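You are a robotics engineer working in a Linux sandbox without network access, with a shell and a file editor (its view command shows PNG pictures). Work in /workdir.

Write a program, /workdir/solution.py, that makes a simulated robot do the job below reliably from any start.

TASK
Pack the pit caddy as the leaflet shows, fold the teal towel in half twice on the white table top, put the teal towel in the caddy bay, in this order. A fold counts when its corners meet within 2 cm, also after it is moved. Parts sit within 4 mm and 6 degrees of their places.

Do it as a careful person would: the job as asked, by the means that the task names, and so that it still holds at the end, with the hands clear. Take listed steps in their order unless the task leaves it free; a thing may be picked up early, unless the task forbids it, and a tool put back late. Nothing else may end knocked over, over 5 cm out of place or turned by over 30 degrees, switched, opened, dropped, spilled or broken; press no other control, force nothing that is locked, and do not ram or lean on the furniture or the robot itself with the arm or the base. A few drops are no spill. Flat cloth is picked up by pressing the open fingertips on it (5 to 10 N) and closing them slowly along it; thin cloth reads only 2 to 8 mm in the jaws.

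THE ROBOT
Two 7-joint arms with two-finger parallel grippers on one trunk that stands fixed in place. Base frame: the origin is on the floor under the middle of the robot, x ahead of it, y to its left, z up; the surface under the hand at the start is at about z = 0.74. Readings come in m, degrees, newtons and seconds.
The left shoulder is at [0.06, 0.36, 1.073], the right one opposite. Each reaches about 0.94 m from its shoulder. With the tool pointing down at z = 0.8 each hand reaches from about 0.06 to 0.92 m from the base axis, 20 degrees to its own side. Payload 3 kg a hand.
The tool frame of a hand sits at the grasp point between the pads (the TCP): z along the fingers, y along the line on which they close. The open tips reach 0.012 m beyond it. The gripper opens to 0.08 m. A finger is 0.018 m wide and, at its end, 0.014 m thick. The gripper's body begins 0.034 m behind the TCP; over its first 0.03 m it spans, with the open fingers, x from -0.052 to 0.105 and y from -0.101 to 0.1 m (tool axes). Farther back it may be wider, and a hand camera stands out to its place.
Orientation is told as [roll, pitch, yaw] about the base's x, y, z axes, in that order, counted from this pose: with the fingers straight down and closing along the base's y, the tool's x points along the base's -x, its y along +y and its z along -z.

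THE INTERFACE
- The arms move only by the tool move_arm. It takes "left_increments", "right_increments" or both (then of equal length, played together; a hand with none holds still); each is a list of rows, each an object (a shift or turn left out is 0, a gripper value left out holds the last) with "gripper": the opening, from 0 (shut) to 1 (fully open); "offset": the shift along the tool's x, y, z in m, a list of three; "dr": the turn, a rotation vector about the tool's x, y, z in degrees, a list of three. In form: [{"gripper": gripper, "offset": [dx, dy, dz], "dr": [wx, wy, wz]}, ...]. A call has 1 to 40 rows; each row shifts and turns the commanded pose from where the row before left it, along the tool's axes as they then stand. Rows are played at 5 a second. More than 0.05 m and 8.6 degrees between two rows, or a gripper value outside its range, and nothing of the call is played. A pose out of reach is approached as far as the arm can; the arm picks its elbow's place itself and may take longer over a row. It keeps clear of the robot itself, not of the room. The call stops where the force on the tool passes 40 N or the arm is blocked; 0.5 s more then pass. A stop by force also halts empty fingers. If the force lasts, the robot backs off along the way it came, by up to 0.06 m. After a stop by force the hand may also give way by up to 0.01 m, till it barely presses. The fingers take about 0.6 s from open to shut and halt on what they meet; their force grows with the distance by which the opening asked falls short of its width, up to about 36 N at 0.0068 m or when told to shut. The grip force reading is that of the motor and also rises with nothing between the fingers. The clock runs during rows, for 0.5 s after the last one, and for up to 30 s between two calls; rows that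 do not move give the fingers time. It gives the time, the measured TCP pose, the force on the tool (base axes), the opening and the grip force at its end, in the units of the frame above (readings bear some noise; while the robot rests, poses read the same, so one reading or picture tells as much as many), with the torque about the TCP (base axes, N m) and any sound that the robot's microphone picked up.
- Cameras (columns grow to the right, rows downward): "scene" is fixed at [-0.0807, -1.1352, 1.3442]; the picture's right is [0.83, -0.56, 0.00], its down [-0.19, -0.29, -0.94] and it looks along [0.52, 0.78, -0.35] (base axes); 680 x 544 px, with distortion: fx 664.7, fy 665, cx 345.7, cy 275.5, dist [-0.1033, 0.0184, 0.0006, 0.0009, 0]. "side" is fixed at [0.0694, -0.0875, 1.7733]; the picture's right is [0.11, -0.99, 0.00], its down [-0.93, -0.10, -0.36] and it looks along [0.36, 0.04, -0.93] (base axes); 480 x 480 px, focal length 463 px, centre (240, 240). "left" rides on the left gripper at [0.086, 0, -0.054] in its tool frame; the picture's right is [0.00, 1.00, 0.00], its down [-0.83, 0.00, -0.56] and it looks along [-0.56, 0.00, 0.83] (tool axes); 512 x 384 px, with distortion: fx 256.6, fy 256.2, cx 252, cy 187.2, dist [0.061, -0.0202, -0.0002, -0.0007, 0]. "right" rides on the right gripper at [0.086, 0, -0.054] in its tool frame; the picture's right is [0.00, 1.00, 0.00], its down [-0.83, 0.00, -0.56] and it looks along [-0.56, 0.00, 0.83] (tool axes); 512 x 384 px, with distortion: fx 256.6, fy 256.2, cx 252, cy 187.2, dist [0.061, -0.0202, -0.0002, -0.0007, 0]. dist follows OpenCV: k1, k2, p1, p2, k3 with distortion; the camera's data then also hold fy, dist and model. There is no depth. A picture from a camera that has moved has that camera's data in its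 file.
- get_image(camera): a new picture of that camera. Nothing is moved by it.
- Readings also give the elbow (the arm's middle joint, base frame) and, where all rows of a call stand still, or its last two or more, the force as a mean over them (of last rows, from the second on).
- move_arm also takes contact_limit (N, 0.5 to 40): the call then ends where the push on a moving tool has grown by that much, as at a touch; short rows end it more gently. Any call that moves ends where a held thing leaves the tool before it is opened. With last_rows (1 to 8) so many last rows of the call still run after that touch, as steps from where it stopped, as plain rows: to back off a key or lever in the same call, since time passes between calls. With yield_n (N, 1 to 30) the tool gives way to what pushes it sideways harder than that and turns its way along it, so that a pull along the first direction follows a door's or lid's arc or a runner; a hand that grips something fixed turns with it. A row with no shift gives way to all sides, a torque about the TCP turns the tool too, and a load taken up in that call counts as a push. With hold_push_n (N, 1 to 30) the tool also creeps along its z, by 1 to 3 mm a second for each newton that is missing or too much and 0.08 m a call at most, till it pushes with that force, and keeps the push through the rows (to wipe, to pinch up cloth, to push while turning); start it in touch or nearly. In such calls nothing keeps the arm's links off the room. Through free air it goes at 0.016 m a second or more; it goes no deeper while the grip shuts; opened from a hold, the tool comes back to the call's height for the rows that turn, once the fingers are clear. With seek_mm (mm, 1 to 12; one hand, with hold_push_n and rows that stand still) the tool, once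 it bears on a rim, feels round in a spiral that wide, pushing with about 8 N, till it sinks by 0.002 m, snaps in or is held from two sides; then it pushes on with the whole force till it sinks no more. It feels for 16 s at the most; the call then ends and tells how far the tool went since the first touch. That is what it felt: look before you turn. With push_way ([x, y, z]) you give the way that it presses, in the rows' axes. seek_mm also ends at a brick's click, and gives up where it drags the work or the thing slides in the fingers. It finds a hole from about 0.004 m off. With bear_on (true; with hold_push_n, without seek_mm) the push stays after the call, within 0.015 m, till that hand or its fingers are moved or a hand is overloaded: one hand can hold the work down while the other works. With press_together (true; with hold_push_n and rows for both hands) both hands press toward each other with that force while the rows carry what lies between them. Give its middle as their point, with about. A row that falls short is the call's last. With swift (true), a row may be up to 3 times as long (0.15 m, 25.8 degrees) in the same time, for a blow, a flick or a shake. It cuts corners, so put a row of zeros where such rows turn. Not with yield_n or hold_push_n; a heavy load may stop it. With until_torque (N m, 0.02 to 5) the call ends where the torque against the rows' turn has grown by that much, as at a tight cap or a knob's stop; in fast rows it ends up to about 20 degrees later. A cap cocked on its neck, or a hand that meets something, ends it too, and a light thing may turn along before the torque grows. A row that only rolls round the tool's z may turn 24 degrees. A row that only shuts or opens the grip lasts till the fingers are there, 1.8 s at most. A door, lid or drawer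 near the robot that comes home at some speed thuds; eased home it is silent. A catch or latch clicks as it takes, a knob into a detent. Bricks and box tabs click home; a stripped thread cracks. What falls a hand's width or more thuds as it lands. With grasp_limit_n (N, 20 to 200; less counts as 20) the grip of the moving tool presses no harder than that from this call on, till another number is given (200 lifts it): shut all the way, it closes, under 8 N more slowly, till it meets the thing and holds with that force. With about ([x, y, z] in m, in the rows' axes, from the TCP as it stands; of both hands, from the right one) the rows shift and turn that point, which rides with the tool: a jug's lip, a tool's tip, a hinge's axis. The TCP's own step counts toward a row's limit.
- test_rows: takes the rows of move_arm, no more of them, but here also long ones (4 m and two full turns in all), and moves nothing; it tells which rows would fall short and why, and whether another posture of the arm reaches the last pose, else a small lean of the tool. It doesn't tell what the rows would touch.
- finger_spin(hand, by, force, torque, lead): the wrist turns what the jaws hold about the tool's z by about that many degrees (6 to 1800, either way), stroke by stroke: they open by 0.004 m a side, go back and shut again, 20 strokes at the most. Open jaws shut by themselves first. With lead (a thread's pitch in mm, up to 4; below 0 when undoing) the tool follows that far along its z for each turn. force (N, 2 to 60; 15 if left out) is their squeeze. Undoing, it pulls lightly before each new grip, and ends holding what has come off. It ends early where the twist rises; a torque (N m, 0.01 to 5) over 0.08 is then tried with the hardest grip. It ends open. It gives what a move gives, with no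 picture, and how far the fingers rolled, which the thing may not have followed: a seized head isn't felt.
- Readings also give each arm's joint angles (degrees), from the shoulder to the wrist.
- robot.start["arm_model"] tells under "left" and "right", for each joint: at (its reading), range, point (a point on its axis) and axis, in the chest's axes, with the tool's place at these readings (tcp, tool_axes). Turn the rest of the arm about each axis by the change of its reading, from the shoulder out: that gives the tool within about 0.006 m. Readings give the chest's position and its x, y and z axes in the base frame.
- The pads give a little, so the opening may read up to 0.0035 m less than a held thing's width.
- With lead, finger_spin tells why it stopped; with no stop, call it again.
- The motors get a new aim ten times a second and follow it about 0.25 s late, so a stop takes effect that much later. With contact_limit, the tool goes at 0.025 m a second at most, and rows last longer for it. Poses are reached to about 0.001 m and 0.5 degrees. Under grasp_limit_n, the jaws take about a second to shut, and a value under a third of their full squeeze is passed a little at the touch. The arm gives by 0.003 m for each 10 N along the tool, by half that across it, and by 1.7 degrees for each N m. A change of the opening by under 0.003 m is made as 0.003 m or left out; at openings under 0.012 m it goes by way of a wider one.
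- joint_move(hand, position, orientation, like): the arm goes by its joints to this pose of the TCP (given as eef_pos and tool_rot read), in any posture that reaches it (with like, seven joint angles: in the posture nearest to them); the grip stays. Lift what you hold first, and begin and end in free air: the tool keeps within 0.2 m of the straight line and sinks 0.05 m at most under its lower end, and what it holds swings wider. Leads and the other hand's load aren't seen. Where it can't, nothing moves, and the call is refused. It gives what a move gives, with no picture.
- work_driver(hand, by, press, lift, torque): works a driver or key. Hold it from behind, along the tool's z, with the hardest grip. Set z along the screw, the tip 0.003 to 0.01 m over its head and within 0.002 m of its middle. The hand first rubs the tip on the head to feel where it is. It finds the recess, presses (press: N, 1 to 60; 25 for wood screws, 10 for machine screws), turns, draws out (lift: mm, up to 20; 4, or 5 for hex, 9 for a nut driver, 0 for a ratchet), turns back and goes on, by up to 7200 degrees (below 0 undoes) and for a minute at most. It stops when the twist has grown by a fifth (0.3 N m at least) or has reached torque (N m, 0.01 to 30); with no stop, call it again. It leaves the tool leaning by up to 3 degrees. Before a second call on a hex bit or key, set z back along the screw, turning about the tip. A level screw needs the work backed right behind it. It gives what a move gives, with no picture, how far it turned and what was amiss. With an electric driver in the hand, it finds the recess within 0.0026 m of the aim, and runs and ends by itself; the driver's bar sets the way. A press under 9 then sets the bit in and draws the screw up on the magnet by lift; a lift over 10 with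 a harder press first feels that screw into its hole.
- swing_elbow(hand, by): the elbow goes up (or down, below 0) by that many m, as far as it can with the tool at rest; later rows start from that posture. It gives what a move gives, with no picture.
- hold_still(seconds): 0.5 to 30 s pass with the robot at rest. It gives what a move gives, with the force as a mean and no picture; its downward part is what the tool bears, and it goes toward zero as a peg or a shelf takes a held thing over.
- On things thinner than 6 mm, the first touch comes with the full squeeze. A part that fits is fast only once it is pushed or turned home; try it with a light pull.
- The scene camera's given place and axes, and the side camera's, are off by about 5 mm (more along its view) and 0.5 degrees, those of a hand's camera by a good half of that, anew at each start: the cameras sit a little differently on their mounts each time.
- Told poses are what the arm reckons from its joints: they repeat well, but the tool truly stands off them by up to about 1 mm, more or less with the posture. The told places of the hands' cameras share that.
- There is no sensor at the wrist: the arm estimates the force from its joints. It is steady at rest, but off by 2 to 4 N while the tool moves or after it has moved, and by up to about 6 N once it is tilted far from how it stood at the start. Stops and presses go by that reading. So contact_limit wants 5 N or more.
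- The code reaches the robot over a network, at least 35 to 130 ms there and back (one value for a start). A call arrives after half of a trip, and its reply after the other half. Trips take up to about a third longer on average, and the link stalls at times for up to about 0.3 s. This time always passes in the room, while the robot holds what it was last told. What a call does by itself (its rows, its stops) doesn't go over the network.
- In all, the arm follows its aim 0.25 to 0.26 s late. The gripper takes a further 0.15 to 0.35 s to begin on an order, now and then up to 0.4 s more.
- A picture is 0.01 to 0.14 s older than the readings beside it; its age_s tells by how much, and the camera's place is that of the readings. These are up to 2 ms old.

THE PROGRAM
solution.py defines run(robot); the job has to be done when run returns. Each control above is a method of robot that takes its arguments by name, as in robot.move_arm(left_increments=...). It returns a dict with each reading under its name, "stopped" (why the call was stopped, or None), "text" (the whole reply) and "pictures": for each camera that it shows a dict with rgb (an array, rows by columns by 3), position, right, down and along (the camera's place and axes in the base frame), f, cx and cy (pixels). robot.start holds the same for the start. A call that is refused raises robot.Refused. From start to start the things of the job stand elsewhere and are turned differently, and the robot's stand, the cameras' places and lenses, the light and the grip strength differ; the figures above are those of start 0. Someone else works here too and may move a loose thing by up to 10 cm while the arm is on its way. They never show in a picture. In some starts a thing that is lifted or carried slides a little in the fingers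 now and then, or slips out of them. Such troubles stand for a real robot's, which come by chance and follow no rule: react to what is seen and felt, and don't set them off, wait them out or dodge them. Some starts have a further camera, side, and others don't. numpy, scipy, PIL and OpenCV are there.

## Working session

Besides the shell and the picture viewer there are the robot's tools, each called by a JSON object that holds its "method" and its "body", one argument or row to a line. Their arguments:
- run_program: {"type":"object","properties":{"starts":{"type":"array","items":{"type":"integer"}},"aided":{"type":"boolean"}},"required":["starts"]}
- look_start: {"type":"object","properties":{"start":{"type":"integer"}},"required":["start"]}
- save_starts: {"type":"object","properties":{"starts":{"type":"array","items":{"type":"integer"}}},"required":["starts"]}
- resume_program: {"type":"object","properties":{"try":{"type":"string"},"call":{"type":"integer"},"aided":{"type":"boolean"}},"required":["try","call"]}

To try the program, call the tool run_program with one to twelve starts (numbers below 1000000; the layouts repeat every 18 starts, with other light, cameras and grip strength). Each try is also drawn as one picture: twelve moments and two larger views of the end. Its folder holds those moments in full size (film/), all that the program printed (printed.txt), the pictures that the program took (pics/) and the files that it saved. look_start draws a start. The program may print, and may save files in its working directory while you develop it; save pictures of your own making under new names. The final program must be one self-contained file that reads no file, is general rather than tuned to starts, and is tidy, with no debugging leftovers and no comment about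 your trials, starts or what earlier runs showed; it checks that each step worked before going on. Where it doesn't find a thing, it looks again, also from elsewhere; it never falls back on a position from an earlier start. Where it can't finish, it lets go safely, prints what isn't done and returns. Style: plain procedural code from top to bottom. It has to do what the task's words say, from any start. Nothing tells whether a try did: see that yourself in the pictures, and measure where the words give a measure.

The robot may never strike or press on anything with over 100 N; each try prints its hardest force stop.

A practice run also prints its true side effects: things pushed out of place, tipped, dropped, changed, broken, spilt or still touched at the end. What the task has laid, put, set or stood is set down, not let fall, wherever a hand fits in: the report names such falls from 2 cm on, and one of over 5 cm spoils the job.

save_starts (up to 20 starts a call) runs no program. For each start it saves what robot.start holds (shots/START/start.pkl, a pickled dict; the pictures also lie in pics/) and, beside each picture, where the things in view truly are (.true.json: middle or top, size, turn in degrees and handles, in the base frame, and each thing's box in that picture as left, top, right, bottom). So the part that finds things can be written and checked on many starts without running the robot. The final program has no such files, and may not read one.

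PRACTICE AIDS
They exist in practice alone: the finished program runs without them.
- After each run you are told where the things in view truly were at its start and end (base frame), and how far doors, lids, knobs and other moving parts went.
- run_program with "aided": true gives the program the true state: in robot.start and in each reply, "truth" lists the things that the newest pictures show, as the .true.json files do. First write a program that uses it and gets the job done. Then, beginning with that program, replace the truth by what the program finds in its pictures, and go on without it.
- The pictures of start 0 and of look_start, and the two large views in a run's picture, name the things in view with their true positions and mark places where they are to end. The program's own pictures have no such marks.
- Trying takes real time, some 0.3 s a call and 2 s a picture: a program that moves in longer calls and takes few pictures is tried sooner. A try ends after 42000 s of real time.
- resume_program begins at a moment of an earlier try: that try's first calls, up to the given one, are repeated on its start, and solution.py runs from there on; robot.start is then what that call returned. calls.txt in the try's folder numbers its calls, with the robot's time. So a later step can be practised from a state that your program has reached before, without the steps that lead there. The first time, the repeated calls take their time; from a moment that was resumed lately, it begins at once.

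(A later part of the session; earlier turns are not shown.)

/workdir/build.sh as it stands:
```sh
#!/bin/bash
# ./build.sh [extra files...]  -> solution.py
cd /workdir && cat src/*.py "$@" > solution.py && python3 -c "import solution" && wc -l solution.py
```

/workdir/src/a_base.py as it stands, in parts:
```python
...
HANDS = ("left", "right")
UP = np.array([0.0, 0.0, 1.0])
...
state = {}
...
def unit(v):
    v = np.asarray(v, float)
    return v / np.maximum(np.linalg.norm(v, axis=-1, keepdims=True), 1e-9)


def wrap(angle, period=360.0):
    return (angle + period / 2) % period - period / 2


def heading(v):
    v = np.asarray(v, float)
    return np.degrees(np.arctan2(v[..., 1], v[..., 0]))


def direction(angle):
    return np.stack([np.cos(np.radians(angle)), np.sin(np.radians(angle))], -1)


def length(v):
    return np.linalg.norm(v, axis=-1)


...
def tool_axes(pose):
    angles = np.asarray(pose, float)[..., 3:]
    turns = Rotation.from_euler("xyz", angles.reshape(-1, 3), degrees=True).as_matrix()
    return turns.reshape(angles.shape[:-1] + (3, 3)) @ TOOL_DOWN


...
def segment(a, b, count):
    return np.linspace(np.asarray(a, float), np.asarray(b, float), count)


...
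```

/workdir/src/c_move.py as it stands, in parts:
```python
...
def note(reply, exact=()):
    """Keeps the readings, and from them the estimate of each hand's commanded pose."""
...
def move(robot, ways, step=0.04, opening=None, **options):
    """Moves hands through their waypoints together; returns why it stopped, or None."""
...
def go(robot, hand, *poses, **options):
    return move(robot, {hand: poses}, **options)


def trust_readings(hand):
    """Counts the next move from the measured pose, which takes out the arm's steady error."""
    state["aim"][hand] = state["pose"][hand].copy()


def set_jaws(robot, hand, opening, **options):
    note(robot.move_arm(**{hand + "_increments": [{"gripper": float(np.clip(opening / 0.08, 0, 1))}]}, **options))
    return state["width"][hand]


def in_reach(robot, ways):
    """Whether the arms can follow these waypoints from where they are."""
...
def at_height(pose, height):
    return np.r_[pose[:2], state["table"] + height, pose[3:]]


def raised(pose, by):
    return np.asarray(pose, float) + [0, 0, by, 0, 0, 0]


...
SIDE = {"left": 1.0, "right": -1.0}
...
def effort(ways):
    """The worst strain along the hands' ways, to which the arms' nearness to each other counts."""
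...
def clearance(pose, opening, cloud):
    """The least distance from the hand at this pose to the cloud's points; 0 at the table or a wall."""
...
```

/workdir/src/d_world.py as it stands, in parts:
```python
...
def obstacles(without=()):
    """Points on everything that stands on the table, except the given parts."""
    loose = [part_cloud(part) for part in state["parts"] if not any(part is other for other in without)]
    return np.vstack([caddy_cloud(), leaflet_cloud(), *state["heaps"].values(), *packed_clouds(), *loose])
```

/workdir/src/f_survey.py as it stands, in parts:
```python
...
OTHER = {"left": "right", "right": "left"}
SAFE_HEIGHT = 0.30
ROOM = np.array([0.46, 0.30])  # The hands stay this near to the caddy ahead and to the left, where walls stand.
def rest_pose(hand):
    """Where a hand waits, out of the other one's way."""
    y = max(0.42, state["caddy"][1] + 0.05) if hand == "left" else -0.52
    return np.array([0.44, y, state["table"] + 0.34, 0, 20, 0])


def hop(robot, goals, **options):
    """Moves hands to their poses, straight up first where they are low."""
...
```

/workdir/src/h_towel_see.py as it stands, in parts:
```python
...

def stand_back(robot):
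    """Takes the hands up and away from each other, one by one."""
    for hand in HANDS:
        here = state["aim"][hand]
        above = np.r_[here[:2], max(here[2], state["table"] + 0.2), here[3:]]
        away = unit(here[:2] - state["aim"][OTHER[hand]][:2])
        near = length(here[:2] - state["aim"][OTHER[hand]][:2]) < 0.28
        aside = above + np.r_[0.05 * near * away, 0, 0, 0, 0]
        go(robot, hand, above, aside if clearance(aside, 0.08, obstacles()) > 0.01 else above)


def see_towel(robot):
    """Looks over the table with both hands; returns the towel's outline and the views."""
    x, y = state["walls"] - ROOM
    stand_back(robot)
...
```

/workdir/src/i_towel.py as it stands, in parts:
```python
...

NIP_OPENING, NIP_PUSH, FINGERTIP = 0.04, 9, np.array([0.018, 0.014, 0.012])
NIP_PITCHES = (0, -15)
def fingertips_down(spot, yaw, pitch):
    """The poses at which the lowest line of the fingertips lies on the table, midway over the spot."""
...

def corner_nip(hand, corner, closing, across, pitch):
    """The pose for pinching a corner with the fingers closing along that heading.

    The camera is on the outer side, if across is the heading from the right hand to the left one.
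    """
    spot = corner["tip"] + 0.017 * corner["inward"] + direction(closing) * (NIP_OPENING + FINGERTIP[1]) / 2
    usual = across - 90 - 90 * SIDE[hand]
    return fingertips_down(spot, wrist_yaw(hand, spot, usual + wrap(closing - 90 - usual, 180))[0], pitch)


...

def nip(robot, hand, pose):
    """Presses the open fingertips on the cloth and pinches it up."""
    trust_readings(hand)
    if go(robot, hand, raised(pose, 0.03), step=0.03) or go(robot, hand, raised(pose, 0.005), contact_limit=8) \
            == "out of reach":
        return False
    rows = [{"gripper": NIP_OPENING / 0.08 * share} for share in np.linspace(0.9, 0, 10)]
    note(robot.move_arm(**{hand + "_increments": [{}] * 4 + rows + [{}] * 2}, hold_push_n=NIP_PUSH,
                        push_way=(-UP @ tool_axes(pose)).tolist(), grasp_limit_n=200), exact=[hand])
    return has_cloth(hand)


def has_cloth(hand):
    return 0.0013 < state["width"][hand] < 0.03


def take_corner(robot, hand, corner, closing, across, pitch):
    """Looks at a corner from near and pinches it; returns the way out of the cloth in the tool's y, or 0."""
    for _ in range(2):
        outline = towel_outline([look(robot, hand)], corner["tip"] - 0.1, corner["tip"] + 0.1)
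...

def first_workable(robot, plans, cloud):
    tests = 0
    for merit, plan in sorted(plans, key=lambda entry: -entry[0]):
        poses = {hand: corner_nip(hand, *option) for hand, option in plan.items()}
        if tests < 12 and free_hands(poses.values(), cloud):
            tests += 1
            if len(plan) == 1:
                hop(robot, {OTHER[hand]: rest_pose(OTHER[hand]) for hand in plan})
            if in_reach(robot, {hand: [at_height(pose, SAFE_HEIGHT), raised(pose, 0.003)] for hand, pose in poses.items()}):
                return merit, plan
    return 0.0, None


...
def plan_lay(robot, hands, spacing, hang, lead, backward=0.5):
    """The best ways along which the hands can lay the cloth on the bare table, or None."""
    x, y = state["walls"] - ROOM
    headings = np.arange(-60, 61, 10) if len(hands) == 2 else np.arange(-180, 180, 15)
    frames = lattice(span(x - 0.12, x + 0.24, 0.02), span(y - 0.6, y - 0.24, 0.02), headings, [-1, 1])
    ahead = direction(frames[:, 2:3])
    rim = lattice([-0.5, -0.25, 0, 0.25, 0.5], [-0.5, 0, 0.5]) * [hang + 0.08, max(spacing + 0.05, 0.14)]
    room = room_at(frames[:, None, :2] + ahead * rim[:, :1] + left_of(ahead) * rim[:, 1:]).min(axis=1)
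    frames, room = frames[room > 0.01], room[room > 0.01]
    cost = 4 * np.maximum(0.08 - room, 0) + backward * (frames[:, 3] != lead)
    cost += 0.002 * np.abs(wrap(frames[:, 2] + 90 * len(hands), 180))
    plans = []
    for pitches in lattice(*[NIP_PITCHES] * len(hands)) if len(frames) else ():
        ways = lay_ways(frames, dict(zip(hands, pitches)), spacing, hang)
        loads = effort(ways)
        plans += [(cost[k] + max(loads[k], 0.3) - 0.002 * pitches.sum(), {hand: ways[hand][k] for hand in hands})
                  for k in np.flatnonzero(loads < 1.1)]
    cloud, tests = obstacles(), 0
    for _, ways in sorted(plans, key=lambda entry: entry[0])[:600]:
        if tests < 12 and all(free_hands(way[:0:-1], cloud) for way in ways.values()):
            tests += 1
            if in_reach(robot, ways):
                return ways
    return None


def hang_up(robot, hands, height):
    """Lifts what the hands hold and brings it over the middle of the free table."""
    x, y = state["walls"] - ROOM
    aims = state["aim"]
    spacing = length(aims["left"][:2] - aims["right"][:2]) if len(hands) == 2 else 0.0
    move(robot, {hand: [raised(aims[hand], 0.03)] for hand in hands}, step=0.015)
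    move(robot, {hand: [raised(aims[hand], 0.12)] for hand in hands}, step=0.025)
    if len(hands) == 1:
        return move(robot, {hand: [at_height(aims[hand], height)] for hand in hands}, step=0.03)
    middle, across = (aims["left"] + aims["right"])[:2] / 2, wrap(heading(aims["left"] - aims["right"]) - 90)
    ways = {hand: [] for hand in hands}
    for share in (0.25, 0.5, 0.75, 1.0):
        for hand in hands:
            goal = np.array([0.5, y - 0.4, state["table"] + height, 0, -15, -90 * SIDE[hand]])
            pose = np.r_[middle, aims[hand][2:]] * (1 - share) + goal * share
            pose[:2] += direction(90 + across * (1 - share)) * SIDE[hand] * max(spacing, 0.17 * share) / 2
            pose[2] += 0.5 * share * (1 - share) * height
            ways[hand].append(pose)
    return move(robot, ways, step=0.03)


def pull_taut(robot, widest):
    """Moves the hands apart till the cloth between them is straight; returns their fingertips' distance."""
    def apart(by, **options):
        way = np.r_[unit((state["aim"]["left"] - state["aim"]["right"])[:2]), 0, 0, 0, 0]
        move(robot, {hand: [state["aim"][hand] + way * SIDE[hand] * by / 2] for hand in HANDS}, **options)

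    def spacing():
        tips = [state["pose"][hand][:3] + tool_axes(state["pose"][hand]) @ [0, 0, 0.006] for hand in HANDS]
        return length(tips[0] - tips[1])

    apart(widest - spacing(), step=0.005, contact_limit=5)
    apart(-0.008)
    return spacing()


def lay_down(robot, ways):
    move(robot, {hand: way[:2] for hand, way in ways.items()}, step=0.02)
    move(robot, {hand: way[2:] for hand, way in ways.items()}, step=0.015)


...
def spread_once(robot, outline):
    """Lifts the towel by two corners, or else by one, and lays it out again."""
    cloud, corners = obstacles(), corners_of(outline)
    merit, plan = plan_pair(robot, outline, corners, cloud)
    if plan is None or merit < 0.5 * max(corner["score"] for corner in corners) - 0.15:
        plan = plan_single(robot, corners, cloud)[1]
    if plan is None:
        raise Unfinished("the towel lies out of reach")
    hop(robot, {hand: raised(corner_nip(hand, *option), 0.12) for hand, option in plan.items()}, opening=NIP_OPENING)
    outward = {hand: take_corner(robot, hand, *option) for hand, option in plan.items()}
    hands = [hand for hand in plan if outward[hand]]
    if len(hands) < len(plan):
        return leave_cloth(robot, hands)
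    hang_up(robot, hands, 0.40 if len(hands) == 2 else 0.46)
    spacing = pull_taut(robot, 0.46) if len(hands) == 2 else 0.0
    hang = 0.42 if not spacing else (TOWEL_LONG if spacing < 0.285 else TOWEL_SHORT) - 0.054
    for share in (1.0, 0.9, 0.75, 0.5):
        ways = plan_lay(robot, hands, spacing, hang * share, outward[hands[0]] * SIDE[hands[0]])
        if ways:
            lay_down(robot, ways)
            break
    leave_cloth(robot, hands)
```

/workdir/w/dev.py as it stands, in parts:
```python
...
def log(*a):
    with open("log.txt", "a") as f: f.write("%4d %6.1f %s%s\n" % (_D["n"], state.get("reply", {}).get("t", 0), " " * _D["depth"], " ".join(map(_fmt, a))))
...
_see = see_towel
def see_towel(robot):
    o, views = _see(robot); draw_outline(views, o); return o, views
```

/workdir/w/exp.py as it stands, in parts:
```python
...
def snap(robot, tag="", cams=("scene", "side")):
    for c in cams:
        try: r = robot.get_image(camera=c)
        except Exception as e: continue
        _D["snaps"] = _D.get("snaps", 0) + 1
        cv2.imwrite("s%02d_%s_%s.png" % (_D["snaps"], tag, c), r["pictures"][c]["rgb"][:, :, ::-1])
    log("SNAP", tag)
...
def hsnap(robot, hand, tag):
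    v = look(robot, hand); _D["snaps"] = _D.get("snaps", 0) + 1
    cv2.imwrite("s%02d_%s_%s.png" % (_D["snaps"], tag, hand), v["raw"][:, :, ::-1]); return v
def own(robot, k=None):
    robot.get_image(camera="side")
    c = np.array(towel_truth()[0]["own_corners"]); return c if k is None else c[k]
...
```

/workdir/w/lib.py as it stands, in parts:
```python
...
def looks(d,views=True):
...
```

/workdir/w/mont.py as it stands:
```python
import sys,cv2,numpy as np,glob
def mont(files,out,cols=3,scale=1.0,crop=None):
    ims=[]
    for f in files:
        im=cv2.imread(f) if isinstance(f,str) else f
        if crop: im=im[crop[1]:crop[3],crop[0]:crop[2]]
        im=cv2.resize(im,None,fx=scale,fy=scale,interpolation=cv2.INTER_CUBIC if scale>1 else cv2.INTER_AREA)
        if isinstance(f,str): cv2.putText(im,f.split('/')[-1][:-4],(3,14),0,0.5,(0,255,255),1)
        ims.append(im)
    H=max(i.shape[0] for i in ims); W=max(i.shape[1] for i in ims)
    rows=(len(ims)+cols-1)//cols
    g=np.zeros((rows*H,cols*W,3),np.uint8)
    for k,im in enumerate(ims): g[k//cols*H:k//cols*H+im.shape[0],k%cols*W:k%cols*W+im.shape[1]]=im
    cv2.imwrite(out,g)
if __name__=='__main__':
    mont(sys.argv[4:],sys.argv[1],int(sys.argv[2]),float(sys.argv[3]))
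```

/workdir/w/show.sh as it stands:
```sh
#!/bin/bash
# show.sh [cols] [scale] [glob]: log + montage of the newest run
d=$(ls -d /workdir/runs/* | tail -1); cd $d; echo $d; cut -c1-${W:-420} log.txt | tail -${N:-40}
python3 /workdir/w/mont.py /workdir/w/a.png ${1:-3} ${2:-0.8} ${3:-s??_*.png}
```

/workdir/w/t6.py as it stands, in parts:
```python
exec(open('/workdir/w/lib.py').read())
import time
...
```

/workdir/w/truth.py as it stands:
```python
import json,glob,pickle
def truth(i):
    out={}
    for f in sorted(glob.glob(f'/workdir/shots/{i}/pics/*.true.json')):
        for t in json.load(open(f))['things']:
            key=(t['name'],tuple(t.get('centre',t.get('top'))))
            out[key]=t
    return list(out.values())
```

```bash
cd /workdir && grep -v " move None" $(ls -d runs/* | tail -1)/log.txt | cut -c1-520
```

```text
   1  540.6 STOP stopped in row 5 (right hand): the force on the tool passed its limit at 65 N (the readings are from after the stop); the commanded pose is now the measured one [] [r, [ 0.5202 -0.39    0.7539], [-0.7  0.   2. ], 0.0346, [ 0.07 -0.16  0.01], [  0.    0.  134.8]]
   1  542.4 t: 542.4
left_eef_pos: [0.3955, -0.2528, 0.7572]
left_tool_rot: [-0.3, -15.4, -50.5]
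left_force: [-0.1, -1.4, 1.0]
left_mean force: [-0.34, -0.63, 9.97]
left_torque: [0.08, 0.05, 0.12]
left_gripper_width: 0.0022
left_gripper_force: 17.4
left_joint angles: [43.2, 51.1, 17.8, 97.8, -41.3, 21.6, 39.5]
left_elbow: [0.258, 0.1391, 1.2101]
right_eef_pos: [0.5202, -0.39, 0.7539]
right_tool_rot: [0.0, 0.0, 134.8]
right_force: [-0.7, 0.0, 2.0]
right_mean force: [-3.65, 0.42, 7.73]
right_torque: [0.07, -0.16, 0.01]
right_gripper_width: 0.0346
right_gripper_force: 0.1
right_joint angles: [21.2, 28.7, -18.8, 139.8, 35.3, 15.6, -164.5]
right_elbow: [0.2751, -0.305, 1.313]
right joints allow a turn about 
   2  543.4 set_jaws  right 0.04 -> 0.0394 
   4  547.3 free [13.      0.1704 -1.7073] [  0.4637  -0.3019   0.7598  -0.5     -2.2    134.6   ]
   5  549.1 roll 0 [ 9.5     0.0943 -1.699 ] [  0.4627  -0.3021   0.7603  -0.5     -1.9    134.5   ]
   6  550.7 roll 0.7 [ 8.      0.177  -1.5597] [  0.4628  -0.3018   0.7601  -0.7     -2.1    134.5   ]
   7  552.3 roll 0.7 [ 8.9    -0.1053 -1.6451] [  0.4631  -0.3019   0.7603  -1.6     -1.8    134.5   ]
   8  553.9 roll -2.1 [ 7.9     0.1396 -1.6409] [  0.4625  -0.3022   0.76     0.3     -2.1    134.6   ]
   9  555.5 roll -0.7 [ 8.7     0.2973 -1.5897] [  0.4626  -0.3023   0.76     0.8     -2.     134.9   ]
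  10  557.2 roll 1.4 [ 8.9     0.2462 -1.444 ] [  0.4631  -0.3019   0.7601  -0.5     -1.9    134.7   ]
  11  557.2 STOP stopped in row 7 (right hand): the force on the tool passed its limit at 64 N (the readings are from after the stop) (hand on the other arm); the commanded pose is now the measured one [] [r, [ 0.4931 -0.2684  0.7881], [-0.1  0.   0. ], 0.0397]
  12  560.6 SWING {hand:right,by:0.1} [0.2619, 0.146, 1.214] [0.2452, -0.554, 1.26]
  13  562.0 STOP stopped in row 3 (right hand): the force on the tool passed its limit at 57 N (the readings are from after the stop) (hand on the other arm); the commanded pose is now the measured one [] [r, [ 0.5043 -0.2702  0.7853], [-0.2  0.2  1. ], 0.0397]
  14  563.8 SWING {hand:right,by:0.1} [0.266, 0.152, 1.218] [0.2541, -0.5311, 1.272]
  14  565.2 free [ 1.     -0.0307 -0.3152] [ 0.5039 -0.27    0.785   0.6    -1.     97.6   ]
  15  566.8 roll 0 [ 5.3    -0.3096 -0.3769] [ 0.504  -0.2713  0.7793  1.     -1.2    97.7   ]
  16  568.4 roll 0.7 [ 7.5    -0.4832 -0.4529] [ 0.5042 -0.2715  0.7765  0.8    -1.5    97.9   ]
  17  570.2 roll 0.7 [ 3.7    -0.3988 -0.4002] [ 0.5039 -0.2711  0.7742 -0.2    -1.4    98.1   ]
  18  571.8 roll -2.1 [ 4.8    -0.113  -0.2751] [ 0.5036 -0.2713  0.7694  1.5    -1.5    97.9   ]
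  19  573.4 roll -0.7 [ 2.9    -0.2483 -0.3902] [ 0.5038 -0.271   0.765   2.2    -1.7    98.    ]
  20  575.0 roll 1.4 [ 3.      0.0022 -0.4891] [ 0.5037 -0.2712  0.7595  1.     -1.5    98.    ]
```

```bash
cd /workdir; cat > w/e1.py <<'EOF'
CKPT = 0
def tq(hand):
    r = state["reply"]; ax = tool_axes(state["pose"][hand])
    return np.r_[np.array(r[hand + "_force"])[2], np.array(r[hand + "_torque"]) @ ax[:, :2]].round(2)
def experiment(robot):
    set_jaws(robot, "left", 0.04); stand_back(robot); hop(robot, {"left": rest_pose("left")})
    hand = "right"
    for spot, yaw, pitch in (([0.50, -0.21], 134.8, 0), ([0.56, -0.15], 45, 0), ([0.50, -0.21], 134.8, -15)):
        pose = raised(fingertips_down(spot, yaw, pitch), 0.005)
        go(robot, hand, raised(state["aim"][hand], 0.03), raised(pose, 0.03)); go(robot, hand, pose); log("free", tq(hand), state["pose"][hand])
        for roll in (0, 0.5, 0.5, -1.5, -0.5, 1.0):
            r = robot.move_arm(right_increments=[{"dr": [roll, 0, 0]}] + [{}] * 4, hold_push_n=8, push_way=(-UP @ tool_axes(pose)).tolist()); note(r, exact=[hand])
            log("roll", roll, tq(hand), state["pose"][hand])
    stand_back(robot)
EOF
./build.sh w/dev.py w/exp.py w/e1.py
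```

```text
1881 solution.py
```

{"method": "resume_program", "body": {
  "try": "026_start0",
  "call": 378,
  "aided": true
}}

```text
start 0: the program ran to its end; ended at 594 s after 30 calls; force stops 0; side effects: none; picture: runs/029_start0/film.png
truly, at the start (base frame, m): white dish wheel middle [0.401, -0.104, 0.752], turned -163.0 degrees; white dish wheel middle [0.381, -0.009, 0.752], turned -73.0 degrees; white dish wheel middle [0.522, -0.069, 0.752], turned 60.0 degrees; white dish wheel middle [0.614, -0.023, 0.752], turned -75.0 degrees; red oil bottle middle [0.305, -0.12, 0.784], turned 99.0 degrees; yellow oil bottle middle [0.663, 0.083, 0.784], turned 179.0 degrees; green oil bottle middle [0.4, -0.232, 0.784], turned -148.0 degrees; purple oil bottle middle [0.53, -0.155, 0.784], turned -168.0 degrees; short race pack middle [0.52, -0.224, 0.788], turned -136.0 degrees; short race pack middle [0.629, -0.112, 0.788], turned -123.0 degrees; teal towel middle [0.697, -0.257, 0.759], its own corners [[0.663, -0.213, 0.744], [0.61, -0.301, 0.741], [0.785, -0.3, 0.741], [0.756, -0.135, 0.741]], 24% lying open; white table top top [0.6, -0.25, 0.74], turned -90.0 degrees; caddy bay top [0.408, 0.18, 0.744], turned -90.0 degrees; leaflet middle [0.795, 0.13, 0.873], turned -88.0 degrees; pit caddy middle [0.46, 0.18, 0.799], turned -90.0 degrees; yellow club t-shirt middle [0.475, -0.608, 0.776], its own corners (two of the hem, then the upper outer ends) [[0.396, -0.607, 0.742], [0.468, -0.597, 0.742], [0.522, -0.7, 0.741], [0.42, -0.525, 0.741]], the middle of its top edge [0.556, -0.62, 0.745], 19% lying open
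truly, at the end (base frame, m): white dish wheel middle [0.554, 0.269, 0.831], turned 177.0 degrees; white dish wheel middle [0.554, 0.268, 0.756], turned -114.0 degrees; white dish wheel middle [0.553, 0.269, 0.806], turned -73.0 degrees; white dish wheel middle [0.554, 0.268, 0.781], turned 116.0 degrees; red oil bottle middle [0.528, 0.209, 0.788], turned 39.0 degrees; yellow oil bottle middle [0.58, 0.209, 0.788], turned 119.0 degrees; green oil bottle middle [0.528, 0.079, 0.788], turned -116.0 degrees; purple oil bottle middle [0.58, 0.079, 0.788], turned 163.0 degrees; short race pack middle [0.554, 0.122, 0.792], turned 90.0 degrees; short race pack middle [0.554, 0.165, 0.792], turned -90.0 degrees; teal towel middle [0.569, -0.23, 0.747], its own corners [[0.5, -0.427, 0.741], [0.356, -0.253, 0.741], [0.642, -0.026, 0.741], [0.725, -0.156, 0.744]], 72% lying open; white table top top [0.6, -0.25, 0.74], turned -90.0 degrees; caddy bay top [0.408, 0.18, 0.744], turned -90.0 degrees; pit caddy middle [0.46, 0.18, 0.799], turned -90.0 degrees; yellow club t-shirt middle [0.475, -0.608, 0.776], its own corners (two of the hem, then the upper outer ends) [[0.396, -0.607, 0.742], [0.468, -0.597, 0.742], [0.522, -0.7, 0.741], [0.42, -0.525, 0.741]], the middle of its top edge [0.556, -0.62, 0.745], 19% lying open
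```

```bash
cd /workdir && grep -v " move None" $(ls -d runs/* | tail -1)/log.txt | cut -c1-320
```

```text
   1  542.5 set_jaws  left 0.04 -> 0.04 
   2  542.5 TEXT left hand out of reach, approached as far as the arm can: row 4 (row 4: the arm would meet the other arm; short by 0.012 m and 0.0 degrees)
   6  554.1 free [ 1.6  -0.04  0.04] [  0.5005  -0.2098   0.7573  -0.2      0.     134.7   ]
   7  555.7 roll 0 [ 8.   -0.35 -0.15] [  0.5003  -0.2096   0.7534  -0.1      0.1    134.8   ]
   8  557.3 roll 0.5 [ 9.   -0.34 -0.17] [  0.5001  -0.2098   0.7536  -0.4      0.     134.7   ]
   9  558.9 roll 0.5 [ 8.4  -0.35 -0.12] [  0.5001  -0.2099   0.7538  -0.8     -0.1    134.6   ]
  10  560.5 roll -1.5 [ 7.6   0.24 -0.02] [  0.5004  -0.2096   0.7535   0.1      0.2    134.6   ]
  11  562.1 roll -0.5 [ 8.    0.24 -0.2 ] [  0.5007  -0.2095   0.7535   0.3     -0.2    134.7   ]
  12  563.7 roll 1 [10.5  -0.35 -0.08] [  0.5008  -0.2095   0.7534  -0.2     -0.2    134.7   ]
  14  567.8 free [ 0.4  -0.18 -0.1 ] [ 0.5598 -0.1508  0.7569 -0.1    -0.1    45.    ]
  15  569.4 roll 0 [ 2.4  -0.04 -0.12] [ 0.56   -0.1504  0.7535  0.1    -0.2    45.1   ]
  16  571.0 roll 0.5 [25.5  -0.55 -0.  ] [ 0.5605 -0.1504  0.7534 -0.1    -0.3    45.2   ]
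  17  572.6 roll 0.5 [ 6.8  -0.27 -0.19] [ 0.5601 -0.1505  0.7538 -0.6    -0.2    45.2   ]
  18  574.2 roll -1.5 [ 7.4   0.11 -0.23] [ 0.5605 -0.1506  0.7535  0.3     0.     45.1   ]
  19  575.8 roll -0.5 [ 7.2   0.15 -0.32] [ 0.5606 -0.1504  0.7533  0.5     0.     45.1   ]
  20  577.4 roll 1 [11.2  -0.2  -0.23] [ 0.5606 -0.1503  0.7532  0.1    -0.2    45.    ]
  22  581.7 free [ 0.5   0.05 -0.06] [  0.4963  -0.2059   0.7593   0.     -14.9    134.9   ]
  23  583.3 roll 0 [11.2   0.    0.09] [  0.496   -0.2052   0.7552   0.1    -14.9    134.9   ]
  24  584.9 roll 0.5 [ 7.    0.07 -0.01] [  0.4962  -0.2052   0.7553  -0.2    -14.9    135.    ]
  25  586.5 roll 0.5 [ 9.3   0.01 -0.04] [  0.4963  -0.2054   0.7554  -0.4    -15.     134.5   ]
  26  588.1 roll -1.5 [8.3  0.44 0.18] [  0.4964  -0.2054   0.7553   0.2    -14.8    135.    ]
  27  589.7 roll -0.5 [6.9  0.36 0.16] [  0.4964  -0.2054   0.7557   0.9    -15.     134.8   ]
  28  591.3 roll 1 [ 6.2   0.32 -0.03] [  0.4964  -0.2054   0.7553   0.     -14.9    134.9   ]
```

```bash
cd /workdir && cat > w/e1.py <<'EOF'
CKPT = 0
def tq(hand):
    r = state["reply"]; ax = tool_axes(state["pose"][hand])
    return np.r_[np.array(r[hand + "_force"])[2], np.array(r[hand + "_torque"]) @ ax[:, :2]].round(2)
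def experiment(robot):
    set_jaws(robot, "left", 0.04); stand_back(robot); hop(robot, {"left": rest_pose("left")})
    hand = "right"; rng = np.random.default_rng(1)
    for k in range(28):
        c = own(robot); spot = c[1][:2] + (c[2] - c[1])[:2] * rng.uniform(0.25, 0.75) + unit((c[0] - c[1])[:2]) * rng.uniform(0.03, 0.1)
        mode = k % 4; pitch = (0, -15, -15, -15)[mode]; push = (6, 7, 14, 7)[mode]
        pose = fingertips_down(spot, rng.uniform(20, 150), pitch); down = (-UP @ tool_axes(pose))
        go(robot, hand, raised(state["aim"][hand], 0.03), raised(pose, 0.03), opening=0.04); trust_readings(hand); go(robot, hand, raised(pose, 0.004)); free = tq(hand)
        rows = [{"gripper": 0.5 * share} for share in np.linspace(0.9, 0, 10)]
        if mode < 3:
            r = robot.move_arm(right_increments=[{}] * 4 + rows + [{}] * 2, hold_push_n=push, push_way=down.tolist(), grasp_limit_n=200)
        else:
            r = robot.move_arm(right_increments=[{"offset": (down * 0.005).tolist()}] + [{}] * 2 + rows + [{}] * 2, grasp_limit_n=200)
        note(r, exact=[hand]); log("RES", mode, state["width"][hand], tq(hand) - free, np.array(r.get("right_mean force", [0, 0, 0])), str(r["stopped"])[:80])
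        r = robot.move_arm(right_increments=[{"gripper": g} for g in np.linspace(0.1, 0.5, 5)]); note(r, exact=[hand])
        if r["stopped"]: log("RES open", r["stopped"][:80])
    stand_back(robot); see_towel(robot)
EOF
./build.sh w/dev.py w/exp.py w/e1.py
```

```text
1888 solution.py
```

{"method": "resume_program", "body": {
  "try": "026_start0",
  "call": 378,
  "aided": true
}}

```text
start 0: the program ran to its end; ended at 1036 s after 153 calls; force stops 4, the hardest at 75 N; side effects: none; picture: runs/030_start0/film.png
truly, at the start (base frame, m): white dish wheel middle [0.401, -0.104, 0.752], turned -163.0 degrees; white dish wheel middle [0.381, -0.009, 0.752], turned -73.0 degrees; white dish wheel middle [0.522, -0.069, 0.752], turned 60.0 degrees; white dish wheel middle [0.614, -0.023, 0.752], turned -75.0 degrees; red oil bottle middle [0.305, -0.12, 0.784], turned 99.0 degrees; yellow oil bottle middle [0.663, 0.083, 0.784], turned 179.0 degrees; green oil bottle middle [0.4, -0.232, 0.784], turned -148.0 degrees; purple oil bottle middle [0.53, -0.155, 0.784], turned -168.0 degrees; short race pack middle [0.52, -0.224, 0.788], turned -136.0 degrees; short race pack middle [0.629, -0.112, 0.788], turned -123.0 degrees; teal towel middle [0.697, -0.257, 0.759], its own corners [[0.663, -0.213, 0.744], [0.61, -0.301, 0.741], [0.785, -0.3, 0.741], [0.756, -0.135, 0.741]], 24% lying open; white table top top [0.6, -0.25, 0.74], turned -90.0 degrees; caddy bay top [0.408, 0.18, 0.744], turned -90.0 degrees; leaflet middle [0.795, 0.13, 0.873], turned -88.0 degrees; pit caddy middle [0.46, 0.18, 0.799], turned -90.0 degrees; yellow club t-shirt middle [0.475, -0.608, 0.776], its own corners (two of the hem, then the upper outer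 ends) [[0.396, -0.607, 0.742], [0.468, -0.597, 0.742], [0.522, -0.7, 0.741], [0.42, -0.525, 0.741]], the middle of its top edge [0.556, -0.62, 0.745], 19% lying open
truly, at the end (base frame, m): white dish wheel middle [0.554, 0.269, 0.831], turned 177.0 degrees; white dish wheel middle [0.554, 0.268, 0.756], turned -114.0 degrees; white dish wheel middle [0.553, 0.269, 0.806], turned -73.0 degrees; white dish wheel middle [0.554, 0.268, 0.781], turned 116.0 degrees; red oil bottle middle [0.528, 0.209, 0.788], turned 39.0 degrees; yellow oil bottle middle [0.58, 0.209, 0.788], turned 119.0 degrees; green oil bottle middle [0.528, 0.079, 0.788], turned -116.0 degrees; purple oil bottle middle [0.58, 0.079, 0.788], turned 163.0 degrees; short race pack middle [0.554, 0.122, 0.792], turned 90.0 degrees; short race pack middle [0.554, 0.165, 0.792], turned -90.0 degrees; teal towel middle [0.546, -0.214, 0.747], its own corners [[0.499, -0.427, 0.741], [0.373, -0.23, 0.741], [0.573, -0.009, 0.741], [0.658, -0.131, 0.746]], 63% lying open; white table top top [0.6, -0.25, 0.74], turned -90.0 degrees; caddy bay top [0.408, 0.18, 0.744], turned -90.0 degrees; yellow club t-shirt middle [0.475, -0.608, 0.776], its own corners (two of the hem, then the upper outer ends) [[0.396, -0.607, 0.742], [0.468, -0.597, 0.742], [0.522, -0.7, 0.741], [0.42, -0.525, 0.741]], the middle of its top edge [0.556, -0.62, 0.745], 19% lying open; pit caddy middle [0.46, 0.18, 0.799], turned -90.0 degrees; leaflet middle [0.795, 0.13, 0.873], turned -88.0 degrees
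```

```bash
cd /workdir && grep "RES" $(ls -d runs/* | tail -1)/log.txt | cut -c13-220 | sort -s -k2,2
```

```text
RES 0 0.0022 [4.2  0.04 0.11] [-0.58 -1.4   5.36] None
RES 0 0.0026 [6.8  0.08 0.39] [-2.48 -1.31  5.91] None
RES 0 0.0022 [ 6.3  -0.11  0.11] [-0.61  0.65  5.82] None
RES 0 0.0272 [-0.9  -0.23 -0.05] [-2.87 -0.47  4.89] stopped in row 7 (right hand): the force on the tool passed its limit at 51 N (t
RES 0 0.0029 [1.2  0.03 0.19] [-1.15 -1.5   5.9 ] None
RES 0 0.0032 [ 2.7  -0.01 -0.13] [-1.76 -1.87  5.73] None
RES 0 0.0019 [ 3.9  -0.15 -0.06] [-1.48 -0.78  5.52] None
RES 1 0 [ 6.4   0.08 -0.18] [-2.06 -0.65  6.57] None
RES 1 0.0022 [ 1.6  -0.02 -0.09] [-2.51 -1.16  6.85] None
RES 1 0.0022 [ 5.5  -0.04  0.01] [-0.5   1.33  6.68] None
RES 1 0.0022 [ 4.8  -0.11 -0.02] [-2.18  0.37  6.61] None
RES 1 0.0022 [8.5  0.15 0.02] [-2.41 -0.47  6.91] None
RES 1 0.0022 [ 6.2   0.02 -0.22] [-0.6  -0.63  6.73] None
RES 1 0.0016 [ 7.   -0.07  0.06] [-0.96 -0.18  6.54] None
RES 2 0.0022 [21.   -0.14  0.04] [-2.83 -0.84 13.43] None
RES 2 0.0397 [1.6  0.04 0.  ] [-4.2   0.78  9.34] stopped in row 4 (right hand): the force on the tool passed its limit at 72 N (t
RES 2 0.0019 [ 3.5  -0.15 -0.02] [-3.87  0.85 13.67] stopped in row 16 (right hand): the force on the tool passed its limit at 75 N (
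RES 2 0.0022 [ 4.1  -0.15  0.1 ] [-4.07 -1.06 13.29] None
RES 2 0.0029 [13.1  -0.11  0.22] [-0.76  2.13 13.69] None
RES 2 0.0026 [13.5   0.09  0.05] [-0.3   1.39 13.29] None
RES 2 0.0064 [ 1.3  -0.17  0.23] [-3.99 -0.41 13.72] stopped in row 12 (right hand): the held thing left the tool; the commanded pose
RES 3 0.0022 [22.4  -0.1   0.35] [-2.49 -0.55  9.54] None
RES 3 0.0022 [ 8.4  -0.14  0.15] [-1.85 -0.51  9.01] None
RES 3 0.0019 [ 4.3  -0.01 -0.04] [-0.67  0.22  8.08] None
RES 3 0.0022 [ 3.8   0.01 -0.04] [-2.99  0.14  7.11] None
RES 3 0.0022 [ 7.6  -0.01 -0.13] [-1.1  -0.91  6.72] None
RES 3 0.0022 [ 6.4  -0.15  0.05] [-2.19  0.57  5.35] None
RES 3 0.031 [1.5  0.18 0.28] [-1.72 -0.54 10.03] stopped in row 5 (right hand): the force on the tool passed its limit at 65 N (t
```

```bash
cd /workdir; python3 - <<'EOF'
s=open('src/i_towel.py').read()
a=s.index('def nip(robot'); b=s.index('def has_cloth')
s=s[:a]+'''def nip(robot, hand, pose):
    """Presses the open fingertips on the cloth, pinches it up and takes them off the table."""
    go(robot, hand, raised(pose, 0.03), step=0.03)
    trust_readings(hand)
    if go(robot, hand, raised(pose, 0.005), contact_limit=8) == "out of reach":
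        return False
    for _ in range(4):
        openings = np.arange(state["width"][hand] - 0.008, -0.008, -0.008).clip(0)
        rows = [{}] * 3 + [{"gripper": float(opening / 0.08)} for opening in openings] + [{}]
        reply = robot.move_arm(**{hand + "_increments": rows}, hold_push_n=NIP_PUSH,
                               push_way=(-UP @ tool_axes(pose)).tolist(), grasp_limit_n=200)
        note(reply, exact=[hand])
        if not reply["stopped"]:
            break
    go(robot, hand, raised(state["aim"][hand], 0.006), opening=0)
    return has_cloth(hand)


'''+s[b:]
s=s.replace("FINGERTIP = 0.04, 9,","FINGERTIP = 0.04, 6,")
a=s.index('def hang_up'); b=s.index('def pull_taut')
s=s[:a]+'''def hang_up(robot, hands, height):
    """Lifts what the hands hold and brings it over the middle of the free table."""
    aims = state["aim"]
    move(robot, {hand: [raised(aims[hand], 0.03)] for hand in hands}, step=0.015)
    move(robot, {hand: [at_height(aims[hand], 0.2 if len(hands) == 2 else height)] for hand in hands}, step=0.025)
    if len(hands) == 2:
        half = max(length(aims["left"][:2] - aims["right"][:2]), 0.17) / 2
        y = state["walls"][1] - ROOM[1] - 0.4
        move(robot, abreast({hand: np.array([0.5, y + SIDE[hand] * half, state["table"] + height, 0, -15, -90 * SIDE[hand]])
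                             for hand in hands}), step=0.03)


'''+s[b:]
s=s.replace('''            if in_reach(robot, {hand: [at_height(pose, SAFE_HEIGHT), raised(pose, 0.003)] for hand, pose in poses.items()}):
                return merit, plan''','''            ways = approach(poses)
            if effort(ways) < 1.05 and in_reach(robot, {hand: [*ways[hand], raised(poses[hand], 0.003)] for hand in plan}):
                return merit, plan''')
s=s.replace('''def first_workable''','''def approach(poses):
    """The ways on which the hands, from high over the table, come to hover over these poses."""
    high = {hand: at_height(pose, 0.28) for hand, pose in poses.items()}
    starts = {hand: state["aim"][hand] for hand in poses}
    if len(poses) == 2:
        across = wrap(heading(poses["left"] - poses["right"]) - 90)
        starts = {hand: np.r_[starts[hand][:3], poses[hand][3:5], np.clip(poses[hand][5] - across, *(
            [-45, 45] - np.array(90 * SIDE[hand])))] for hand in poses}
    ways = abreast(high, starts)
    return {hand: np.array([starts[hand], *ways[hand], raised(pose, 0.12)]) for hand, pose in poses.items()}


def first_workable''')
s=s.replace('''    hop(robot, {hand: raised(corner_nip(hand, *option), 0.12) for hand, option in plan.items()}, opening=NIP_OPENING)
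''','''    if move(robot, approach({hand: corner_nip(hand, *option) for hand, option in plan.items()}), opening=NIP_OPENING):
        return
''')
s=s.replace('''            if in_reach(robot, ways):
                return ways''','''            lead_in = abreast({hand: way[0] for hand, way in ways.items()})
            ways = {hand: np.vstack([lead_in[hand], way[1:]]) for hand, way in ways.items()}
            if in_reach(robot, ways):
                return ways''')
s=s.replace('''    move(robot, {hand: way[:2] for hand, way in ways.items()}, step=0.02)
    move(robot, {hand: way[2:] for hand, way in ways.items()}, step=0.015)''','''    return (move(robot, {hand: way[:-2] for hand, way in ways.items()}, step=0.025)
            or move(robot, {hand: way[-2:] for hand, way in ways.items()}, step=0.015))''')
s=s.replace('''def corner_nip''','''def abreast(goals, starts=None):
    """Ways to the goals on which two hands swing round each other, so that neither crosses the other's place."""
    ways = {hand: segment((starts or state["aim"])[hand], goal, 5) for hand, goal in goals.items()}
    if len(goals) == 2:
        middles, gaps = (ways["left"] + ways["right"])[:, :2] / 2, (ways["left"] - ways["right"])[[0, -1], :2]
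        halves = direction(90 + segment(*wrap(heading(gaps) - 90), 5)) * segment(*length(gaps), 5)[:, None] / 2
        for hand in goals:
            ways[hand][:, :2] = middles + SIDE[hand] * halves
    return {hand: way[1:] for hand, way in ways.items()}


def corner_nip''',1)
open('src/i_towel.py','w').write(s)
s=open('src/h_towel_see.py').read()
a=s.index('def stand_back'); b=s.index('def see_towel')
s=s[:a]+'''def stand_back(robot):
    """Takes the hands up and away from each other."""
    aims, ways = state["aim"], {}
    for hand in HANDS:
        above = np.r_[aims[hand][:2], max(aims[hand][2], state["table"] + SAFE_HEIGHT), aims[hand][3:]]
        gap = aims[hand][:2] - aims[OTHER[hand]][:2]
        aside = above + np.r_[unit(gap) * max(0.3 - length(gap), 0) / 2, 0, 0, 0, 0]
        ways[hand] = [above, aside if clearance(aside, 0.08, obstacles()) > 0.01 else above]
    if move(robot, ways):
        for hand in HANDS * 2:
            go(robot, hand, np.r_[ways[hand][1][:2], aims[hand][2:]], ways[hand][1], step=0.02)


'''+s[b:]
open('src/h_towel_see.py','w').write(s)
EOF
cat > w/e1.py <<'EOF'
CKPT = 0
_ld = lay_down
def lay_down(robot, ways):
    move(robot, {hand: way[:-3] for hand, way in ways.items()}, step=0.025); snap(robot, "hang", ("scene",))
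    _ld(robot, {hand: way[-3:] for hand, way in ways.items()}); snap(robot, "laid", ("scene",))
    for h in ways: hsnap(robot, h, "laid")
_lc = leave_cloth
def leave_cloth(robot, hands):
    _lc(robot, hands)
    for h in hands: hsnap(robot, h, "left")
def experiment(robot):
    for k in range(2):
        o, views = see_towel(robot)
        spread_once(robot, o)
    see_towel(robot)
EOF
./build.sh w/dev.py w/exp.py w/e1.py
```

```text
1908 solution.py
```

{"method": "resume_program", "body": {
  "try": "025_start0",
  "call": 360,
  "aided": true
}}

```text
start 0: the program ran to its end; ended at 630 s after 72 calls; force stops 0; side effects: none; picture: runs/031_start0/film.png
truly, at the start (base frame, m): white dish wheel middle [0.401, -0.104, 0.752], turned -163.0 degrees; white dish wheel middle [0.381, -0.009, 0.752], turned -73.0 degrees; white dish wheel middle [0.522, -0.069, 0.752], turned 60.0 degrees; white dish wheel middle [0.614, -0.023, 0.752], turned -75.0 degrees; red oil bottle middle [0.305, -0.12, 0.784], turned 99.0 degrees; yellow oil bottle middle [0.663, 0.083, 0.784], turned 179.0 degrees; green oil bottle middle [0.4, -0.232, 0.784], turned -148.0 degrees; purple oil bottle middle [0.53, -0.155, 0.784], turned -168.0 degrees; short race pack middle [0.52, -0.224, 0.788], turned -136.0 degrees; short race pack middle [0.629, -0.112, 0.788], turned -123.0 degrees; teal towel middle [0.697, -0.257, 0.759], its own corners [[0.663, -0.213, 0.744], [0.61, -0.301, 0.741], [0.785, -0.3, 0.741], [0.756, -0.135, 0.741]], 24% lying open; white table top top [0.6, -0.25, 0.74], turned -90.0 degrees; caddy bay top [0.408, 0.18, 0.744], turned -90.0 degrees; leaflet middle [0.795, 0.13, 0.873], turned -88.0 degrees; pit caddy middle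 [0.46, 0.18, 0.799], turned -90.0 degrees; yellow club t-shirt middle [0.475, -0.608, 0.776], its own corners (two of the hem, then the upper outer ends) [[0.396, -0.607, 0.742], [0.468, -0.597, 0.742], [0.522, -0.7, 0.741], [0.42, -0.525, 0.741]], the middle of its top edge [0.556, -0.62, 0.745], 19% lying open
truly, at the end (base frame, m): white dish wheel middle [0.554, 0.269, 0.831], turned 177.0 degrees; white dish wheel middle [0.554, 0.268, 0.756], turned -114.0 degrees; white dish wheel middle [0.553, 0.269, 0.806], turned -73.0 degrees; white dish wheel middle [0.554, 0.268, 0.781], turned 116.0 degrees; red oil bottle middle [0.528, 0.209, 0.788], turned 39.0 degrees; yellow oil bottle middle [0.58, 0.209, 0.788], turned 119.0 degrees; green oil bottle middle [0.528, 0.079, 0.788], turned -116.0 degrees; purple oil bottle middle [0.58, 0.079, 0.788], turned 163.0 degrees; short race pack middle [0.554, 0.122, 0.792], turned 90.0 degrees; short race pack middle [0.554, 0.165, 0.792], turned -90.0 degrees; teal towel middle [0.568, -0.228, 0.747], its own corners [[0.496, -0.433, 0.741], [0.362, -0.238, 0.741], [0.645, -0.024, 0.741], [0.718, -0.165, 0.745]], 75% lying open; white table top top [0.6, -0.25, 0.74], turned -90.0 degrees; caddy bay top [0.408, 0.18, 0.744], turned -90.0 degrees; yellow club t-shirt middle [0.475, -0.608, 0.776], its own corners (two of the hem, then the upper outer ends) [[0.396, -0.607, 0.742], [0.468, -0.597, 0.742], [0.522, -0.7, 0.741], [0.42, -0.525, 0.741]], the middle of its top edge [0.556, -0.62, 0.745], 19% lying open; pit caddy middle [0.46, 0.18, 0.799], turned -90.0 degrees; leaflet middle [0.795, 0.13, 0.873], turned -88.0 degrees
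```

```bash
cd /workdir && N=90 W=240 w/show.sh 5 0.7 | grep -v -E "SWING|SNAP|move None|in_reach|set_jaws"
```

```text
/workdir/runs/031_start0
   6  517.3 TRUE [ 0.5   -0.427  0.741  0.354 -0.261  0.741  0.644 -0.034  0.741  0.735 -0.162  0.745] [0.221 0.368 0.157 0.354 0.419 0.394]
   7  517.3 plan_pair -> [1.038, {left:[{tip:[ 0.6465 -0.0374],inward:[-0.2316 -0.9728],angle:104.7,score:0.4302,index:390}, -148.4, 37.63, 0],right:[{tip:[ 0.3547 -0.2623],inward:[ 0.9964 -0.0852],angle:92.78,score:0.9298,index:575}, -49.8
  14  536.0  nip  left [   0.6265   -0.0702    0.752     0.        0.     -223.4694] -> True 
  14  536.0 take_corner -> -1 
  20  545.3  nip  right [ 0.3911 -0.2746  0.752   0.      0.     40.1131] -> False 
  28  558.9  nip  right [ 0.3932 -0.2721  0.752   0.      0.     40.1131] -> False 
  30  561.4 take_corner -> 0 
  39  575.7 TRUE [ 0.5   -0.427  0.741  0.361 -0.247  0.741  0.641 -0.033  0.741  0.731 -0.158  0.744] [0.227 0.352 0.154 0.355 0.418 0.381]
  40  575.7 plan_pair -> [0.8271, {left:[{tip:[ 0.3622 -0.2472],inward:[ 0.979  -0.2037],angle:99.15,score:0.7209,index:572}, 33.24, 128, -15],right:[{tip:[ 0.5002 -0.4237],inward:[0.0211 0.9998],angle:89.6,score:0.9994,index:111}, 43.99, 1
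  47  590.7  nip  left [  0.404   -0.24     0.7539   0.     -15.     -57.1362] -> True 
  47  590.7 take_corner -> -1 
  53  599.9  nip  right [  0.5209  -0.3904   0.752    0.       0.     134.1305] -> False 
  61  614.7  nip  right [  0.5193  -0.3939   0.752    0.       0.     135.2487] -> False 
  63  617.3 take_corner -> 0 
  72  630.0 TRUE [ 0.496 -0.433  0.741  0.362 -0.238  0.741  0.645 -0.024  0.741  0.718 -0.165  0.745] [0.237 0.355 0.159 0.348 0.435 0.363]
```

View /workdir/w/a.png

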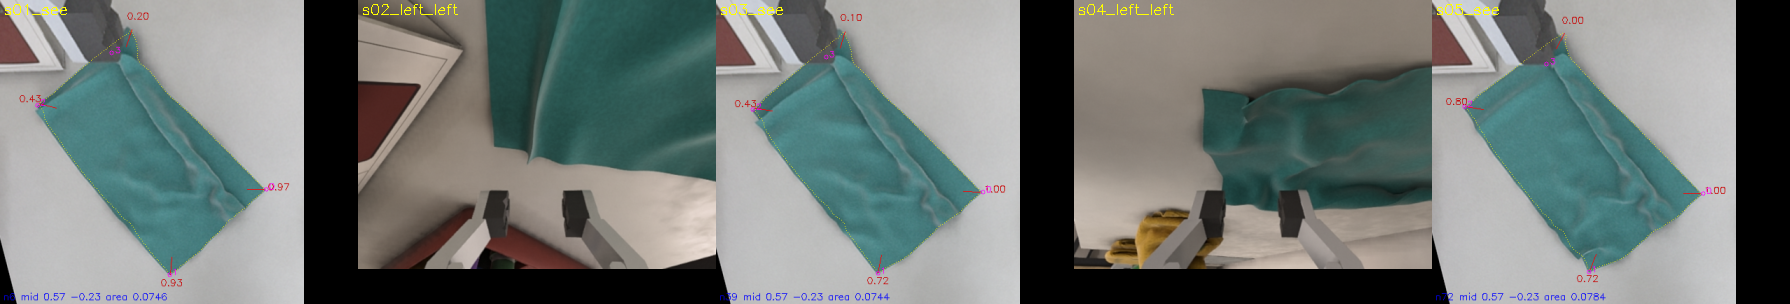

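```bash
cd /workdir && grep -E "move None|STOP" runs/031_start0/log.txt | cut -c1-200; cat > w/t7.py <<'EOF'
exec(open('/workdir/w/lib.py').read())
d=sorted(glob.glob('runs/%s*'%sys.argv[1]))[0]
L=[s for s in looks(d,False) if s['by'] in sys.argv[2].split(',')]
ims=[]
for s in L:
    im=cv2.imdecode(s['png'],1)[:,:,::-1].copy(); cv2.putText(im,'%d%s'%(s['n'],s['hand'][0]),(5,20),0,.7,(0,255,255),2); ims.append(im)
mont(ims,'w/a.png',int(sys.argv[3]),float(sys.argv[4]))
EOF
python3 w/t7.py 031 take_corner 3 0.9
```

```text
  12  530.1   move None [] [l, [ 0.6265 -0.0697  0.7566], [ 0.7 -1.1  0.4], 0.04]
  13  531.8   move None [] [l, [ 0.6278 -0.0698  0.7546], [ 2.6 -2.9  4.7], 0.0026, [0.24 0.16 0.07], [ -0.1   0.2 136.5]]
  18  538.2   move None [] [r, [ 0.3917 -0.2746  0.7576], [-1.6  0.7  0.9], 0.0397]
  19  539.8   move None [] [r, [ 0.3916 -0.2742  0.7539], [-1.8 -2.4  3.1], 0, [ 0.16 -0.12 -0.07], [ 0.  -0.1 39.8]]
  26  550.9   move None [] [r, [ 0.3928 -0.2727  0.7572], [-1.7 -0.2 -0.1], 0.04]
  27  553.3   move None [] [r, [ 0.3925 -0.2725  0.7541], [ 0.5 -0.8  5.3], 0, [ 0.12  0.08 -0.04], [ 0.   0.1 40.2]]
  45  584.4   move None [] [l, [ 0.4043 -0.2393  0.7583], [ 0.  -2.7  0. ], 0.0397]
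  46  586.0   move None [] [l, [ 0.4047 -0.2399  0.7569], [ 1.2 -1.4  5.2], 0.0022, [ 0.19 -0.02  0.13], [ -0.3 -15.3 -57.2]]
  51  592.6   move None [] [r, [ 0.5207 -0.3905  0.7568], [-0.7 -0.7  1.9], 0.04]
  52  594.2   move None [] [r, [ 0.5214 -0.3909  0.7537], [0.  0.  3.9], 0, [-0.09  0.11  0.03], [ -0.1   0.4 134.2]]
  59  604.7   move None [] [r, [ 0.5193 -0.394   0.7574], [-1.5 -0.2  1.1], 0.04]
  60  606.3   move None [] [r, [ 0.519  -0.3944  0.7537], [-0.5  0.7  5.8], 0, [ 0.01  0.1  -0.11], [  0.   -0.1 135.5]]
```

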